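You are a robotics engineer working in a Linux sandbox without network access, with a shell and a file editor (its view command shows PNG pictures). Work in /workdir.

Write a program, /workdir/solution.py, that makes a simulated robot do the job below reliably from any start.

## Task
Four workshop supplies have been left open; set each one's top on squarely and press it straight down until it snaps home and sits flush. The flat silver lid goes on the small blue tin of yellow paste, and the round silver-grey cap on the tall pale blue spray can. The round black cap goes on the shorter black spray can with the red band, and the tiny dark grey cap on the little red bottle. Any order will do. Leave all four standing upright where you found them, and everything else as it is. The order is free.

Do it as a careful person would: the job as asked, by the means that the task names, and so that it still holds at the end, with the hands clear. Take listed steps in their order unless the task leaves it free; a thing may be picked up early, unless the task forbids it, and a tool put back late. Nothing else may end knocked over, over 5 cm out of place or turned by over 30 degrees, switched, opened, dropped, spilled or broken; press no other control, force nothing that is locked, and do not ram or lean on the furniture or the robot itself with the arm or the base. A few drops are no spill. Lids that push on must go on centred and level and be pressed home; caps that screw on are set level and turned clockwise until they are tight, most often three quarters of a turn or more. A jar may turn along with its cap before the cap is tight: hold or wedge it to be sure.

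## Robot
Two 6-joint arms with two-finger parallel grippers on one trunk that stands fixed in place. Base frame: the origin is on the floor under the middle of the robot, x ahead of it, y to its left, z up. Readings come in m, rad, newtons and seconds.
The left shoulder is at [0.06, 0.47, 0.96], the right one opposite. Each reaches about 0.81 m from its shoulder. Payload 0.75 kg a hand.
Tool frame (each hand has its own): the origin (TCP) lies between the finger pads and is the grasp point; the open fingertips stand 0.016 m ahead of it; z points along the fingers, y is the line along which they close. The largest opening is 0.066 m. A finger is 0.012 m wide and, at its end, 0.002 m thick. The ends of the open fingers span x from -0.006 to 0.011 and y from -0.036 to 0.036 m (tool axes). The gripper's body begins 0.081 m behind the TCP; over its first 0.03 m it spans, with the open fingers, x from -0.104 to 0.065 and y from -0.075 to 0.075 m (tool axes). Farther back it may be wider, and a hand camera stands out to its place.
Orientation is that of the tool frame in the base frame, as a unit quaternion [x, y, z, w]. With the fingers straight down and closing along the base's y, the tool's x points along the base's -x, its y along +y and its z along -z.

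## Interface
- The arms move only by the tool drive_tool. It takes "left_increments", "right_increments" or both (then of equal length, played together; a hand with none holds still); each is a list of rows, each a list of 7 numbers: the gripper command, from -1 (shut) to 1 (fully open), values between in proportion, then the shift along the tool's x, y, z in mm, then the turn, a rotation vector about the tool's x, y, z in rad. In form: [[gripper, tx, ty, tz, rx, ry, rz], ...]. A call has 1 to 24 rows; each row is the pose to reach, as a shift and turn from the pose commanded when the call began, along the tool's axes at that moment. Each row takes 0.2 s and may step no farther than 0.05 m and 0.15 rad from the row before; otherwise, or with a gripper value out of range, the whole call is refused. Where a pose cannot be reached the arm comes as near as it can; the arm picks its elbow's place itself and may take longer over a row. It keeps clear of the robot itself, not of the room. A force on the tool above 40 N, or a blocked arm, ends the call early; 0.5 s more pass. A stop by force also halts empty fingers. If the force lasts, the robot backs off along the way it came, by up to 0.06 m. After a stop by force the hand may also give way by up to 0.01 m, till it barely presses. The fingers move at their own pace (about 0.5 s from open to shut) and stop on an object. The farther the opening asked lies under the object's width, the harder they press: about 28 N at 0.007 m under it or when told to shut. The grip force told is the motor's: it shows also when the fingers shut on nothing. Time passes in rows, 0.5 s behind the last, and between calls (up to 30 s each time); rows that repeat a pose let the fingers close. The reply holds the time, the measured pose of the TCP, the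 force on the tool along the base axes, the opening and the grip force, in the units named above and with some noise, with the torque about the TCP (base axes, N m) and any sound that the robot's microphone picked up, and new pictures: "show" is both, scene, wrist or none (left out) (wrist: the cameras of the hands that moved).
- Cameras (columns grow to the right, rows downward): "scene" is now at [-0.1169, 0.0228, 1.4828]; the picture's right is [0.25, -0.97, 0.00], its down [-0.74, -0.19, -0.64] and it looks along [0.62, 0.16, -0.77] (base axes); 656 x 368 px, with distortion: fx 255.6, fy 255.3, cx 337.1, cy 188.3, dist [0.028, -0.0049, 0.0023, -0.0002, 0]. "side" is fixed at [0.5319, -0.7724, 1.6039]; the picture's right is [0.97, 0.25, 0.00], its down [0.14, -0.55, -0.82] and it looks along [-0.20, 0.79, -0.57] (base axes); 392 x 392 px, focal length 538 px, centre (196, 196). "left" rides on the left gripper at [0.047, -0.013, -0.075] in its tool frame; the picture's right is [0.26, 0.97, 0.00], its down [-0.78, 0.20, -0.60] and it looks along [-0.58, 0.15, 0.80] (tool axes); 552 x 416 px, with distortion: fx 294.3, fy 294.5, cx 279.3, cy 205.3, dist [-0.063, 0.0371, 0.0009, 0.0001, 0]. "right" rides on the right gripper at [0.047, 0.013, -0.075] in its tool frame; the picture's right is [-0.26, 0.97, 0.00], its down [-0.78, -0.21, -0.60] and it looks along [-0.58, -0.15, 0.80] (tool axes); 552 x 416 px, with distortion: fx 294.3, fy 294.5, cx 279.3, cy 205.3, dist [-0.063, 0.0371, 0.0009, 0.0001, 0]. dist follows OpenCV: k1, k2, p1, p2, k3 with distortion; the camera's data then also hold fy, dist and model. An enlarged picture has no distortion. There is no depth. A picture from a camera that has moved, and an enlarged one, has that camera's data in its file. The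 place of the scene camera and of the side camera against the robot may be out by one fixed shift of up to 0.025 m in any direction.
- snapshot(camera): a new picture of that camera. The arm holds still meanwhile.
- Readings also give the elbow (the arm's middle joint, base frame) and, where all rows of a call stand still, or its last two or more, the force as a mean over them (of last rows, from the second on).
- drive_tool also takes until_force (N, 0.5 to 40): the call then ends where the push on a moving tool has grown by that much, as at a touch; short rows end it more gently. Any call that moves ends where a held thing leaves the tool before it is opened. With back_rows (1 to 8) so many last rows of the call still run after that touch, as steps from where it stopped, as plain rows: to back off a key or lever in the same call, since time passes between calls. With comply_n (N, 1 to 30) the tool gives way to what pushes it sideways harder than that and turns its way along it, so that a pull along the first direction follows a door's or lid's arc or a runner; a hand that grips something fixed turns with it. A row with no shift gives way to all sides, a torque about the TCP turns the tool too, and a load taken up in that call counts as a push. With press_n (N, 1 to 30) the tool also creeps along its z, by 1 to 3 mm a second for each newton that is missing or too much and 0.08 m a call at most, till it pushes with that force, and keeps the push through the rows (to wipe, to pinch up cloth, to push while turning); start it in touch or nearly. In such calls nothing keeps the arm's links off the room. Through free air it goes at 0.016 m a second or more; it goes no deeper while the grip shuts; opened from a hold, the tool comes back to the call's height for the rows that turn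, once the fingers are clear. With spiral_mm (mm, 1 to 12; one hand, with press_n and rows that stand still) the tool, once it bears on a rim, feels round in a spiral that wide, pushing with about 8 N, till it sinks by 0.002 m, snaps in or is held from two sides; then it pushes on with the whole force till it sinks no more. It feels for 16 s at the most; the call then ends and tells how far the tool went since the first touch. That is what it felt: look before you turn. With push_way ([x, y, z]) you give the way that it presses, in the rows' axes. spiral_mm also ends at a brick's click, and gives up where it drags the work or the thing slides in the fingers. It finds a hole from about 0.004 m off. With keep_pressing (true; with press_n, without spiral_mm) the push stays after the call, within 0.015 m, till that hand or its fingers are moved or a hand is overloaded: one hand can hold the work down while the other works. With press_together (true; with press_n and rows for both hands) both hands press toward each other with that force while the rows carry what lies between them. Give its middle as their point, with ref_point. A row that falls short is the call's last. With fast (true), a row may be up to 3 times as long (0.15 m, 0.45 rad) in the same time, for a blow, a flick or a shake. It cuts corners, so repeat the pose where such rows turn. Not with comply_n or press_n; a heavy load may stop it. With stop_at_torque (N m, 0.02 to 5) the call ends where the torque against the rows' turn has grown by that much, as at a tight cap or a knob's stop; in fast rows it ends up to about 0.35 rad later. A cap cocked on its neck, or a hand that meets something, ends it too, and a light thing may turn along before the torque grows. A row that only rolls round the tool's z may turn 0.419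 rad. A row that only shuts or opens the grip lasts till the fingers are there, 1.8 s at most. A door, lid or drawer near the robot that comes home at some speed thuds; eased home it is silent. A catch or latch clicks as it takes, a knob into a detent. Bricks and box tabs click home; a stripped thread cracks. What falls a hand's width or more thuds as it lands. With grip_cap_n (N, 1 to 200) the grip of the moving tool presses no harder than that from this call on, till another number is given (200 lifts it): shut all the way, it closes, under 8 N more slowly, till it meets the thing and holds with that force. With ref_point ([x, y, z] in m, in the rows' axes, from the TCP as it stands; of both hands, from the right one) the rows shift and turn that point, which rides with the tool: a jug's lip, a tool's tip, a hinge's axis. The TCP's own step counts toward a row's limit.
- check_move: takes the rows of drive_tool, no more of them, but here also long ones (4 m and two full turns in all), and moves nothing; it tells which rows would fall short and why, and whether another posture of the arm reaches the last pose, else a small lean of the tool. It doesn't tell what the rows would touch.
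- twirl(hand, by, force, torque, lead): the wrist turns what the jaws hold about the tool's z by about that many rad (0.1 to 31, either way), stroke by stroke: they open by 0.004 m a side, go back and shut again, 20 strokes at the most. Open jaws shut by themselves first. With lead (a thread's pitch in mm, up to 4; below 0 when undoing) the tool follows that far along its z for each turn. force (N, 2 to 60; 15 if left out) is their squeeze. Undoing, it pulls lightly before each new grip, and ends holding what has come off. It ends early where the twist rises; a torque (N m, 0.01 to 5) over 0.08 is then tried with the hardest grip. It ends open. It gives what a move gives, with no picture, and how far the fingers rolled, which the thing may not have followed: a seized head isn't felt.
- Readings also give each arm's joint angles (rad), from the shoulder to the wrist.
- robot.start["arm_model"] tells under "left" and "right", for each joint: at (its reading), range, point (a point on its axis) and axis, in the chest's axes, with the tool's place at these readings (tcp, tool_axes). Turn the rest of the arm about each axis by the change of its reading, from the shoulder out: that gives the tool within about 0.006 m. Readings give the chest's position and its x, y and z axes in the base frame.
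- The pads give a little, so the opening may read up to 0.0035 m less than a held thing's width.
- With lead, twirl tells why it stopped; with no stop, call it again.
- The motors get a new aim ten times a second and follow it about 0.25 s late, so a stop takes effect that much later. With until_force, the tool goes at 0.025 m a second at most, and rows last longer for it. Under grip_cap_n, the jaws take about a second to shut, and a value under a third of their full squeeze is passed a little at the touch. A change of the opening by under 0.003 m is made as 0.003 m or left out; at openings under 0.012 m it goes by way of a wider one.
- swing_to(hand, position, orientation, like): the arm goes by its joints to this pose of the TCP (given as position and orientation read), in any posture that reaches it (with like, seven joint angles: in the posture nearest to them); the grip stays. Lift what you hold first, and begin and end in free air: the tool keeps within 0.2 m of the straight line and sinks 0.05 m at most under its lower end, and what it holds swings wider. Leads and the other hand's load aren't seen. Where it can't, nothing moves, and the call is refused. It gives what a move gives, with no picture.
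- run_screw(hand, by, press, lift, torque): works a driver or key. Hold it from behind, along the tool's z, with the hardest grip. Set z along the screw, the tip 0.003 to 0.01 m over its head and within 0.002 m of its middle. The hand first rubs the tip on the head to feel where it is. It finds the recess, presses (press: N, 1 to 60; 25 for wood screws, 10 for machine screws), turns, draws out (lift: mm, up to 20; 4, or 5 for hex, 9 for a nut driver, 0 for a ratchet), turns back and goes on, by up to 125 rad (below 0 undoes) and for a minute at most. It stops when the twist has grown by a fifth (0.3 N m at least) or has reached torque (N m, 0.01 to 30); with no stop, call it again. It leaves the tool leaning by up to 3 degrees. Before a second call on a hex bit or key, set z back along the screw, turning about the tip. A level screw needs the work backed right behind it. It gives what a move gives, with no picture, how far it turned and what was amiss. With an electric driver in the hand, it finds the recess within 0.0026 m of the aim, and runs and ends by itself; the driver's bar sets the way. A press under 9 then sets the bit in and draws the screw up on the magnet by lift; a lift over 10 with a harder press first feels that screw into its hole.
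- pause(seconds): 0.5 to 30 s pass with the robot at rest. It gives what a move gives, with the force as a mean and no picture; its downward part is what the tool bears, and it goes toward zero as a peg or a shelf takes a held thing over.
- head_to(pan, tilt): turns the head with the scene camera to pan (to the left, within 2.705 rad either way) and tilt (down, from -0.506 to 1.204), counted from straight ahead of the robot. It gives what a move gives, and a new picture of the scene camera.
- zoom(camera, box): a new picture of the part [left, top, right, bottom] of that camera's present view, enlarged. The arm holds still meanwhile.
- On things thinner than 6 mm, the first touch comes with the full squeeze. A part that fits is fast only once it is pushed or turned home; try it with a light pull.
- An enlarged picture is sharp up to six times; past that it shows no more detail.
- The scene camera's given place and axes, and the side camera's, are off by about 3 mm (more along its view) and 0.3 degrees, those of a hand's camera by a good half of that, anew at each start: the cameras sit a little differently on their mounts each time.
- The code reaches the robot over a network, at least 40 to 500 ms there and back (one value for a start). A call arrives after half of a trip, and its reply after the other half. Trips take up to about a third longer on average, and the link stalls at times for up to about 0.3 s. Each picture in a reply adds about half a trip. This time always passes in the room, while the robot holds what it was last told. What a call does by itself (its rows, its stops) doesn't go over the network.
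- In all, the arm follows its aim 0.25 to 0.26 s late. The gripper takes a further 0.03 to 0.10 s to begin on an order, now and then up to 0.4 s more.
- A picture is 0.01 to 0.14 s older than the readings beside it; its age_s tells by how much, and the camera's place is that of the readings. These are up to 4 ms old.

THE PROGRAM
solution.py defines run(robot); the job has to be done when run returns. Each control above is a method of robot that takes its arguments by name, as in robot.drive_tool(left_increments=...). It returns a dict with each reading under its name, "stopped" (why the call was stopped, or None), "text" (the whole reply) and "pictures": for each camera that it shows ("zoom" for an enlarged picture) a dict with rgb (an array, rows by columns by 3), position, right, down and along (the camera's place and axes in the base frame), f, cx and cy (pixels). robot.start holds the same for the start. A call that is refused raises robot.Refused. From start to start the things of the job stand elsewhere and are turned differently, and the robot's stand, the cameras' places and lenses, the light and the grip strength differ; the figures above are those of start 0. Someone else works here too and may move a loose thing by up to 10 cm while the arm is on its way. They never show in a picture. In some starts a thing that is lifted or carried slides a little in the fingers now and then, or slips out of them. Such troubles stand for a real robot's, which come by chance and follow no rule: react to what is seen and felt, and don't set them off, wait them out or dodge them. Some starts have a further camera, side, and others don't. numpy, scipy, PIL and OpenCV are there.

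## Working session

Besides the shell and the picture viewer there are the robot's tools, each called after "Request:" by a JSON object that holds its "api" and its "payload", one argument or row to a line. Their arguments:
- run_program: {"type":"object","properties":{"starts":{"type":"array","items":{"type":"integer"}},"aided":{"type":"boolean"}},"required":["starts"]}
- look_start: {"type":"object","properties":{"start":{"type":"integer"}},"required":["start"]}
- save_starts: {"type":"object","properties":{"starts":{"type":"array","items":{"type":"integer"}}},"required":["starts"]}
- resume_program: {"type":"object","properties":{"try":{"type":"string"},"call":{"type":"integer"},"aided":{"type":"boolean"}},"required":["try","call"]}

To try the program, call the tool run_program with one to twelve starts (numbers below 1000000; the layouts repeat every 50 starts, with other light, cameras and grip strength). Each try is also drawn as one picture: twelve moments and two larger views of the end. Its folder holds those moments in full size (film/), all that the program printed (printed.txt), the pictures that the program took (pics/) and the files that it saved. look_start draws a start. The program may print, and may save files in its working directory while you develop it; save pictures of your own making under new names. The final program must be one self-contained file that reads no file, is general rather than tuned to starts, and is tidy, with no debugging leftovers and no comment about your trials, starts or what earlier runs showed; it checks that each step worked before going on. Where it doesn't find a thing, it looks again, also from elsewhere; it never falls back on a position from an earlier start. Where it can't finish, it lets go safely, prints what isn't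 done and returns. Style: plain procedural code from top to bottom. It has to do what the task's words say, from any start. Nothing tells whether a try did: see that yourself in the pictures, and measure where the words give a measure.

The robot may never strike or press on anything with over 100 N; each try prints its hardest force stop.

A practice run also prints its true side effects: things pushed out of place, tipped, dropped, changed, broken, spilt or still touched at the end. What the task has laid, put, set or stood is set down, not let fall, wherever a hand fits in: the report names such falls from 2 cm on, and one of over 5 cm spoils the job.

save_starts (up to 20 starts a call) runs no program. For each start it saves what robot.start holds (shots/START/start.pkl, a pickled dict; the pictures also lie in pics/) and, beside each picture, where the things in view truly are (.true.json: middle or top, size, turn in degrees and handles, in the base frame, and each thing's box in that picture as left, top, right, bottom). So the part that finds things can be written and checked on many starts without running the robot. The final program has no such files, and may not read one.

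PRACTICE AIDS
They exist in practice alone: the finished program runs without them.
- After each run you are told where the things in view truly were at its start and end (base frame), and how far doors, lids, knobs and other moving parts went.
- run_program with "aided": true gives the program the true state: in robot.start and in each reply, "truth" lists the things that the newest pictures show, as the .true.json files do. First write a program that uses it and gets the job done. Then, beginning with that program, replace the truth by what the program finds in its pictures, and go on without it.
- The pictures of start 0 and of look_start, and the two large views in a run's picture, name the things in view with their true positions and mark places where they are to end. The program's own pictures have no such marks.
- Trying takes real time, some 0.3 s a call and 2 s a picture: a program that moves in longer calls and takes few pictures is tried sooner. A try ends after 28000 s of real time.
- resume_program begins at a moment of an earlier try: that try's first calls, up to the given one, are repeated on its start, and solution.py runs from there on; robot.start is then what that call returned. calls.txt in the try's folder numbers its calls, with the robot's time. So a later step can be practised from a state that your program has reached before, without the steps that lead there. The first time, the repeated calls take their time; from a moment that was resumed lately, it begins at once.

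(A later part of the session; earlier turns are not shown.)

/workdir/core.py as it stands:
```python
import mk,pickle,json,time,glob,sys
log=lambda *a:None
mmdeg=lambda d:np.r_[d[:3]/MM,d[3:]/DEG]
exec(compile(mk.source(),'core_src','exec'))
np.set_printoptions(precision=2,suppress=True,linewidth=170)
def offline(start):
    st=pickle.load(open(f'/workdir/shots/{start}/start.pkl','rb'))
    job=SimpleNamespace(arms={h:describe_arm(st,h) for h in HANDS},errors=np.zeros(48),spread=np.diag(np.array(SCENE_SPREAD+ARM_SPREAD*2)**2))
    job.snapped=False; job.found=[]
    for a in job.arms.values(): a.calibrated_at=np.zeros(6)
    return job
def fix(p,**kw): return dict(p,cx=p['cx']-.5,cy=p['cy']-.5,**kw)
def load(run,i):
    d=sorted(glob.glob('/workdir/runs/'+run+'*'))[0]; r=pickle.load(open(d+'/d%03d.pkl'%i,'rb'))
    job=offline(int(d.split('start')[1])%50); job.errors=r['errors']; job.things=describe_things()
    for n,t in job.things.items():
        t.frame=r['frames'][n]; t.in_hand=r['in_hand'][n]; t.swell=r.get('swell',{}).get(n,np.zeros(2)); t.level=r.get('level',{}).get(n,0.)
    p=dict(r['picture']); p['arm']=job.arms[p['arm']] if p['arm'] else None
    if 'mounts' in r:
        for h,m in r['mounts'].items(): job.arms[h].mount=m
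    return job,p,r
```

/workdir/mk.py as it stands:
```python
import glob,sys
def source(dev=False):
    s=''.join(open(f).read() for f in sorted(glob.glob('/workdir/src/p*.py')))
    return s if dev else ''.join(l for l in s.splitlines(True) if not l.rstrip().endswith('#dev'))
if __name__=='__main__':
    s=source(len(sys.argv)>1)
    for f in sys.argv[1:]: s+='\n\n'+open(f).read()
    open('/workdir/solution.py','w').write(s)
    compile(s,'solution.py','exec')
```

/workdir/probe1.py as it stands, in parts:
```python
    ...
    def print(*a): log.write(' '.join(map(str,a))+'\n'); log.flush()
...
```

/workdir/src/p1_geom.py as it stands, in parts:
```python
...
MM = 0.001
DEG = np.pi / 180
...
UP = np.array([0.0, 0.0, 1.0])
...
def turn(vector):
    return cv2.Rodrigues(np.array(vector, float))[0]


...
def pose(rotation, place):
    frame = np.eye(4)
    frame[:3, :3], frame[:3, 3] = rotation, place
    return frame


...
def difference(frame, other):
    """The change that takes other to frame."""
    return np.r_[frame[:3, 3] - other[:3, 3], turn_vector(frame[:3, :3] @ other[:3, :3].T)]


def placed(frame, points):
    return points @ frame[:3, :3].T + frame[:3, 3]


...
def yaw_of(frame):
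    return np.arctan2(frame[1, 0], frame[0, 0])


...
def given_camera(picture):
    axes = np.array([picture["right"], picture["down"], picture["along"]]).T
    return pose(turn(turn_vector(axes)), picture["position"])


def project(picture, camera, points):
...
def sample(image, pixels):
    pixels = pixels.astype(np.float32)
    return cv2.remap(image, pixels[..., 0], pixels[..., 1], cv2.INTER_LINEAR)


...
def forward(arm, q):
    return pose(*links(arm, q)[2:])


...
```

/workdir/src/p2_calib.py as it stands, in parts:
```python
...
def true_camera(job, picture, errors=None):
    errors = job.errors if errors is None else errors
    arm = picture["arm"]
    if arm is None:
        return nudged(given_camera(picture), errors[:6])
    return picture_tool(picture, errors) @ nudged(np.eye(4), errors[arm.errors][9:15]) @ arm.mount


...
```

```bash
cd /workdir && cat > t31.py <<'E'
from core import *
for i in range(2,49):
    job,p,r=load('017_start24',i); a=p['arm']
    if a is None: continue
    f=forward(a,p['q']); g=given_camera(p)@inv(a.mount); d=difference(g,f)
    print(i,a.name[0],int(p['f']),'base',mmdeg(d),'tool',f[:3,:3].T@d[:3]/MM,'q',p['q'],f[:3,3])
E
python t31.py; ls runs/017_start24/pics | head -8; cat runs/017_start24/pics/$(ls runs/017_start24/pics | grep json | sed -n 30p)
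```

```text
2 r 576 base [ 0.78 -0.25 -0.22  0.06  0.04 -0.04] tool [ 0.33 -0.76  0.17] q [ 0.62  0.69  0.96  0.21  1.3  -1.02] [ 0.51 -0.1   0.94]
3 r 568 base [ 0.59 -0.32 -0.4   0.09  0.09 -0.06] tool [ 0.44 -0.57  0.31] q [ 0.61  0.72  0.93  0.22  1.31 -1.03] [ 0.51 -0.1   0.93]
4 r 570 base [ 0.12 -0.5  -0.68 -0.05 -0.01 -0.01] tool [ 0.67 -0.08  0.51] q [ 0.61  0.7   0.98  0.22  1.26 -1.03] [ 0.51 -0.11  0.93]
5 r 582 base [ 0.64 -0.61 -0.05  0.01 -0.05  0.02] tool [ 0.62 -0.62 -0.08] q [ 0.61  0.69  1.01  0.2   1.24 -1.03] [ 0.51 -0.11  0.92]
6 r 573 base [ 0.87 -0.3  -0.08  0.    0.04 -0.05] tool [ 0.35 -0.85  0.05] q [ 0.61  0.69  0.96  0.2   1.29 -1.02] [ 0.51 -0.11  0.94]
7 r 484 base [-0.28 -0.07 -0.3  -0.01  0.03  0.03] tool [0.36 0.02 0.19] q [ 0.54  0.36  1.4  -0.09  1.08  0.27] [ 0.51 -0.22  0.97]
8 r 496 base [-0.19  0.02 -0.79 -0.05 -0.01  0.04] tool [0.41 0.09 0.69] q [ 0.54  0.37  1.41 -0.09  1.06  0.27] [ 0.51 -0.22  0.97]
9 r 535 base [ 0.2  -0.14 -0.59 -0.07 -0.03  0.01] tool [ 0.05 -0.18  0.61] q [ 0.55  0.37  1.45 -0.11  1.02  0.29] [ 0.51 -0.22  0.95]
10 r 571 base [ 0.05 -0.13 -0.65  0.04  0.05  0.09] tool [ 0.19 -0.12  0.62] q [ 0.55  0.38  1.46 -0.11  0.99  0.29] [ 0.51 -0.22  0.95]
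11 r 571 base [-0.03 -0.1  -0.73  0.05  0.05 -0.01] tool [ 0.28 -0.07  0.67] q [ 0.55  0.38  1.46 -0.11  1.    0.29] [ 0.51 -0.22  0.95]
12 r 294 base [-0.14 -0.06 -0.42 -0.02  0.12  0.09] tool [ 0.27 -0.01  0.36] q [ 0.56  0.39  1.43 -0.12  1.04  0.3 ] [ 0.51 -0.22  0.95]
14 l 849 base [ 0.86 -1.41  0.19 -0.07  0.09 -0.  ] tool [-0.83  1.38  0.4 ] q [-0.21  0.67  1.08 -0.69  1.62  1.84] [0.51 0.24 0.96]
15 l 856 base [ 0.62 -1.51  0.04 -0.03  0.1   0.04] tool [-0.88  1.22  0.65] q [-0.21  0.68  1.1  -0.69  1.6   1.87] [0.51 0.24 0.94]
16 l 864 base [ 0.48 -1.42  0.3  -0.01  0.02  0.03] tool [-1.03  1.05  0.42] q [-0.22  0.7   1.1  -0.67  1.59  1.87] [0.52 0.24 0.93]
17 l 866 base [ 0.47 -1.32  0.08 -0.14  0.14 -0.06] tool [-0.83  1.    0.53] q [-0.22  0.71  1.1  -0.67  1.58  1.87] [0.52 0.24 0.93]
18 l 866 base [ 0.54 -1.64  0.48 -0.11  0.06  0.05] tool [-1.28  1.18  0.39] q [-0.21  0.68  1.07 -0.67  1.63  1.84] [0.51 0.24 0.95]
19 l 607 base [ 0.28 -0.02  0.02 -0.03 -0.03 -0.06] tool [-0.24  0.02  0.15] q [-0.22  0.73  0.82 -0.02  0.94 -0.13] [0.71 0.32 0.99]
20 l 610 base [ 0.26  0.01 -0.28 -0.06 -0.03 -0.06] tool [-0.03  0.07  0.37] q [-0.21  0.72  0.84 -0.03  0.92 -0.12] [0.71 0.32 0.99]
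21 l 610 base [ 0.35  0.09 -0.1   0.05  0.02  0.01] tool [-0.22  0.14  0.27] q [-0.22  0.72  0.88 -0.01  0.88 -0.13] [0.71 0.32 0.98]
22 l 610 base [ 0.64 -0.04 -0.07  0.    0.05 -0.04] tool [-0.47  0.05  0.44] q [-0.21  0.72  0.89 -0.04  0.87 -0.11] [0.71 0.32 0.97]
23 l 610 base [ 0.55 -0.   -0.16 -0.06  0.05 -0.07] tool [-0.34  0.08  0.45] q [-0.21  0.73  0.89 -0.04  0.87 -0.11] [0.71 0.32 0.97]
24 l 294 base [ 0.58  0.05 -0.01 -0.09 -0.03 -0.07] tool [-0.46  0.1   0.34] q [-0.23  0.73  0.83  0.02  0.93 -0.18] [0.71 0.32 0.99]
26 l 849 base [-0.1   0.1   0.25  0.04  0.   -0.05] tool [-0.17  0.13 -0.19] q [-0.91  0.64  1.08  0.82  1.39 -1.66] [0.5  0.13 0.98]
27 l 694 base [-0.2   0.34 -0.25  0.08  0.08  0.05] tool [0.15 0.4  0.18] q [-0.91  0.66  1.13  0.82  1.34 -1.71] [0.5  0.13 0.96]
28 l 591 base [-0.3   0.22 -0.15  0.11  0.    0.02] tool [0.18 0.36 0.  ] q [-0.91  0.68  1.16  0.84  1.31 -1.77] [0.5  0.13 0.94]
29 l 597 base [-0.06 -0.04  0.16  0.11 -0.02  0.11] tool [-0.06  0.   -0.17] q [-0.91  0.69  1.16  0.83  1.31 -1.75] [0.51 0.13 0.93]
30 l 550 base [ 0.03 -0.02  0.49 -0.02 -0.07 -0.01] tool [-0.36 -0.05 -0.33] q [-0.91  0.67  1.13  0.82  1.35 -1.71] [0.5  0.13 0.95]
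31 l 504 base [ 1.12 -0.61  0.43 -0.1  -0.09  0.  ] tool [-1.19  0.04  0.63] q [-0.63  0.56  0.8   0.02  0.97 -0.1 ] [0.59 0.09 1.11]
32 l 504 base [ 0.95 -0.42  0.02 -0.01 -0.06  0.06] tool [-0.73  0.14  0.73] q [-0.62  0.54  0.86  0.01  0.92 -0.11] [0.59 0.09 1.1 ]
33 l 504 base [ 0.56 -0.21  0.26 -0.02 -0.03 -0.08] tool [-0.59  0.1   0.25] q [-0.63  0.53  0.92  0.03  0.87 -0.11] [0.59 0.1  1.09]
34 l 503 base [ 0.73 -0.04  0.    0.03 -0.01  0.05] tool [-0.46  0.34  0.45] q [-0.62  0.52  0.97  0.    0.83 -0.1 ] [0.59 0.09 1.08]
35 l 503 base [ 0.47 -0.31  0.21  0.03  0.03  0.06] tool [-0.53 -0.04  0.27] q [-0.62  0.52  0.97  0.    0.83 -0.1 ] [0.59 0.1  1.08]
36 l 294 base [ 0.58 -0.35 -0.13 -0.11  0.   -0.05] tool [-0.38  0.02  0.58] q [-0.61  0.57  0.73 -0.02  1.03 -0.09] [0.59 0.1  1.12]
38 r 674 base [ 0.07  0.38 -1.15 -0.05 -0.01  0.02] tool [0.99 0.39 0.57] q [ 1.1   0.82  0.91 -1.13  1.1   1.5 ] [0.49 0.02 0.98]
39 r 702 base [ 0.52  0.58 -1.06 -0.09  0.06 -0.06] tool [0.72 0.6  0.92] q [ 1.1   0.85  0.93 -1.15  1.09  1.57] [0.49 0.02 0.96]
40 r 587 base [ 0.31 -0.2  -1.15 -0.03  0.05 -0.05] tool [ 0.87 -0.18  0.81] q [ 1.1   0.88  0.95 -1.16  1.06  1.61] [0.49 0.02 0.94]
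41 r 612 base [ 0.41  0.14 -0.97  0.02  0.07 -0.02] tool [0.68 0.18 0.8 ] q [ 1.1   0.88  0.97 -1.19  1.07  1.62] [0.49 0.02 0.93]
42 r 541 base [ 0.25  0.49 -0.62  0.04  0.08  0.02] tool [0.45 0.5  0.49] q [ 1.1   0.84  0.95 -1.17  1.08  1.58] [0.49 0.02 0.96]
43 r 470 base [ 0.51 -0.26 -1.12 -0.02 -0.03 -0.1 ] tool [ 0.95 -0.47  0.67] q [ 0.72  0.71  0.61 -0.03  0.68 -0.02] [ 0.6  -0.    1.14]
44 r 469 base [ 0.48 -0.08 -1.25  0.   -0.01 -0.05] tool [ 1.03 -0.32  0.8 ] q [ 0.72  0.67  0.67 -0.04  0.65  0.  ] [ 0.6  -0.01  1.14]
45 r 470 base [ 0.9  -0.09 -0.91  0.01 -0.05 -0.03] tool [ 0.61 -0.63  0.94] q [ 0.72  0.64  0.77 -0.03  0.56 -0.  ] [ 0.59 -0.01  1.13]
46 r 471 base [ 0.71 -0.16 -0.7   0.01 -0.03 -0.1 ] tool [ 0.5  -0.54  0.69] q [ 0.73  0.64  0.82 -0.09  0.52  0.04] [ 0.6  -0.01  1.12]
47 r 468 base [ 0.61  0.03 -0.96  0.04 -0.    0.06] tool [ 0.71 -0.31  0.83] q [ 0.73  0.64  0.82 -0.1   0.52  0.05] [ 0.59 -0.01  1.12]
48 r 294 base [ 0.6   0.04 -0.77 -0.01 -0.02  0.02] tool [ 0.53 -0.31  0.76] q [ 0.72  0.72  0.53 -0.06  0.74  0.01] [ 0.6  -0.01  1.16]
000_left.json
000_left.png
000_right.json
000_right.png
000_scene.json
000_scene.png
000_side.json
000_side.png
{"position": [-0.106, 0.0001, 1.4946], "right": [0.0005, -1.0, 0.0], "down": [-0.6833, -0.0003, -0.7302], "along": [0.7302, 0.0003, -0.6833], "f": 1410.1, "cx": 638.1, "cy": 414.7, "age_s": 0.046}
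```

```bash
cd /workdir && cat > t32.py <<'E'
from core import *
ims=[]
for run,i in (('017_start4',3),('017_start4',10),('017_start24',3),('017_start8',3),('017_start3',3),('017_start7',3),('017_start10',3),('017_start9',3),('016_start1',3)):
    job,p,r=load(run,i); f=job.things['lid'].frame; cam=true_camera(job,p)
    if np.sin(yaw_of(f))>0 and i<10: f=f@pose(turn(UP*np.pi),(0,0,0))
    g=np.stack(np.meshgrid(np.arange(-36,36,.125),np.arange(24,-24,-.125),[5.]),-1)[:,:,0]*MM
    im=sample(p['rgb'],project(p,cam,placed(f,g)))[...,::-1].copy()
    for x in (-33,0,33): cv2.line(im,(int((x+36)*8),0),(int((x+36)*8),400),(0,0,255),1)
    for y in (-21,0,21): cv2.line(im,(0,int((24-y)*8)),(600,int((24-y)*8)),(0,0,255),1)
    ims.append(im); print(run,yaw_of(f)/DEG,f[2,3],placed(inv(f),cam[:3,3])/MM)
cv2.imwrite('v/a.png',np.vstack([np.hstack(ims[k:k+3]) for k in (0,3,6)]))
E
python t32.py
```

```text
017_start4 -89.74029933403378 0.8993443593476129 [-63.96  11.37  86.69]
017_start4 13.687854946825315 0.918244665348539 [-59.88  -2.62 103.97]
017_start24 -90.3447368551465 0.8994472140244731 [ 64.67 -10.91  90.01]
017_start8 -89.86536180216966 0.8998341587931227 [ 63.85 -13.99  91.8 ]
017_start3 -90.0875062758784 0.8992783050426882 [-75.46  12.93  78.15]
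017_start7 -90.34482550431021 0.8992508375823978 [ 78.15 -11.35  75.92]
017_start10 -89.59465354571782 0.9008250431102072 [-68.31 -13.03  86.1 ]
017_start9 -90.476628165136 0.8995623661840293 [-73.54  11.77  81.34]
016_start1 -89.71428735063931 0.8994734304965376 [ 61.73 -11.82  93.96]
```

View /workdir/v/a.png

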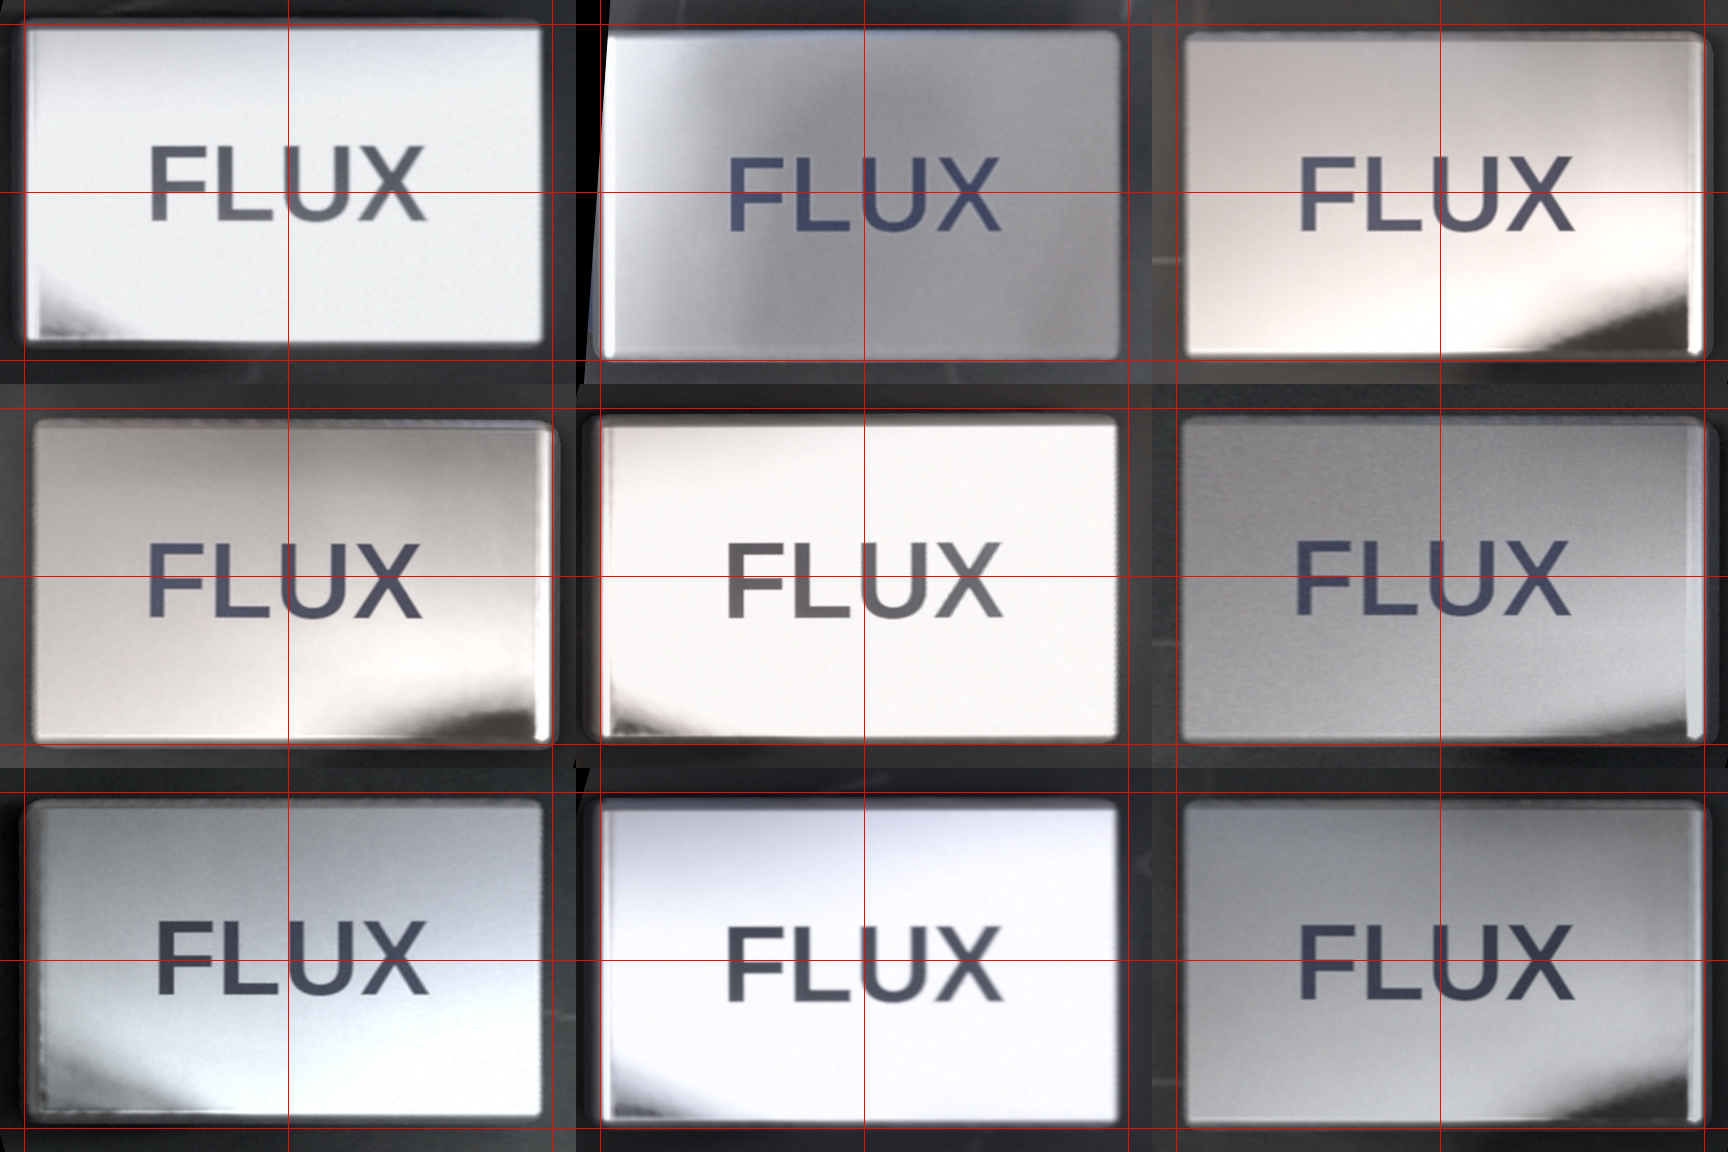

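```bash
cd /workdir && cat > t33.py <<'E'
from core import *
ims=[]
for run,i in (('017_start4',3),('017_start24',3),('017_start8',3),('017_start3',3),('017_start7',3),('017_start10',3),('017_start9',3),('016_start1',3)):
    job,p,r=load(run,i); f=job.things['lid'].frame; cam=true_camera(job,p); f[2,3]=.9
    g=np.stack(np.meshgrid(np.arange(-20,20,.025),np.arange(8,-8,-.025),[5.]),-1)[:,:,0]*MM
    im=sample(p['rgb'],project(p,cam,placed(f,g))).astype(np.float32).mean(2)
    bg=cv2.blur(cv2.dilate(cv2.blur(im,(15,15)),np.ones((141,141))),(101,101)); im=im/bg; lo=np.percentile(im,5); im=np.clip((1-im)/(1-lo),0,1)
    ys,xs=np.nonzero(im>.5); print(run,(xs.max()-xs.min())/40,(ys.max()-ys.min())/40,(xs.max()+xs.min())/80-20,8-(ys.max()+ys.min())/80)
    M=np.float32([[1,0,800-(xs.max()+xs.min())/2],[0,1,320-(ys.max()+ys.min())/2]]); im=cv2.warpAffine(im,M,(1600,640))
    if ims:
        _,W=cv2.findTransformECC(ims[0],im,np.eye(2,3,dtype=np.float32),cv2.MOTION_EUCLIDEAN); im=cv2.warpAffine(im,W,(1600,640),flags=cv2.WARP_INVERSE_MAP|1)
    ims.append(im)
m=np.mean(ims,0); out=np.dstack([255-200*m]*3).astype(np.uint8)
for c in cv2.findContours((m>.5).astype(np.uint8),cv2.RETR_LIST,1)[0]:
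    a=cv2.approxPolyDP(c,5,True)[:,0]; print([(round((x-800)/40,2),round((320-y)/40,2)) for x,y in a.tolist()]); cv2.polylines(out,[a],True,(0,0,255))
for x in range(0,1600,40): cv2.line(out,(x,0),(x,640),(0,160,0) if x%200 else (255,0,0))
for y in range(0,640,40): cv2.line(out,(0,y),(1600,y),(0,160,0) if (y-320)%200 else (255,0,0))
cv2.imwrite('v/a.png',out)
E
python t33.py
```

```text
017_start4 33.925 9.4 0.4875000000000007 -1.1500000000000004
017_start24 33.85 9.4 -0.125 0.2999999999999998
017_start8 33.875 9.45 0.1875 0.625
017_start3 33.85 9.45 0.6000000000000014 0.40000000000000036
017_start7 33.8 9.325 -0.05000000000000071 0.3875000000000002
017_start10 34.025 9.425 -1.3625000000000007 -0.3874999999999993
017_start9 33.925 9.45 0.3374999999999986 0.4500000000000002
016_start1 33.925 9.4 -0.0625 0.375
[(16.82, 4.47), (15.18, 4.45), (15.05, 1.1), (10.43, 0.95), (10.4, -0.17), (10.57, -0.33), (15.05, -0.4), (15.15, -3.1), (14.78, -3.33), (10.4, -3.33), (10.25, -3.48), (10.32, -4.62), (16.88, -4.55)]
[(2.08, 4.5), (1.98, 3.27), (2.2, 3.15), (6.62, 3.17), (6.95, 3.0), (6.97, -4.47), (7.17, -4.67), (8.68, -4.6), (8.68, 4.47)]
[(-8.7, 4.5), (-10.45, 4.45), (-12.75, 0.95), (-13.05, 1.1), (-15.18, 4.47), (-16.98, 4.45), (-14.05, -0.35), (-16.6, -4.65), (-14.93, -4.62), (-12.82, -1.52), (-12.53, -1.73), (-10.68, -4.62), (-8.95, -4.6), (-11.57, -0.6), (-11.65, -0.23)]
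[(-6.12, 3.95), (-6.92, 3.1), (-7.4, 1.93), (-7.42, -4.58), (-5.7, -4.55), (-5.7, 0.97), (-5.55, 1.9), (-5.17, 2.6), (-4.65, 3.05), (-3.15, 3.33), (-2.05, 2.92), (-1.38, 1.88), (-1.25, -4.55), (0.45, -4.6), (0.47, 1.68), (-0.15, 3.38), (-1.4, 4.35), (-2.77, 4.67), (-4.88, 4.53)]
```

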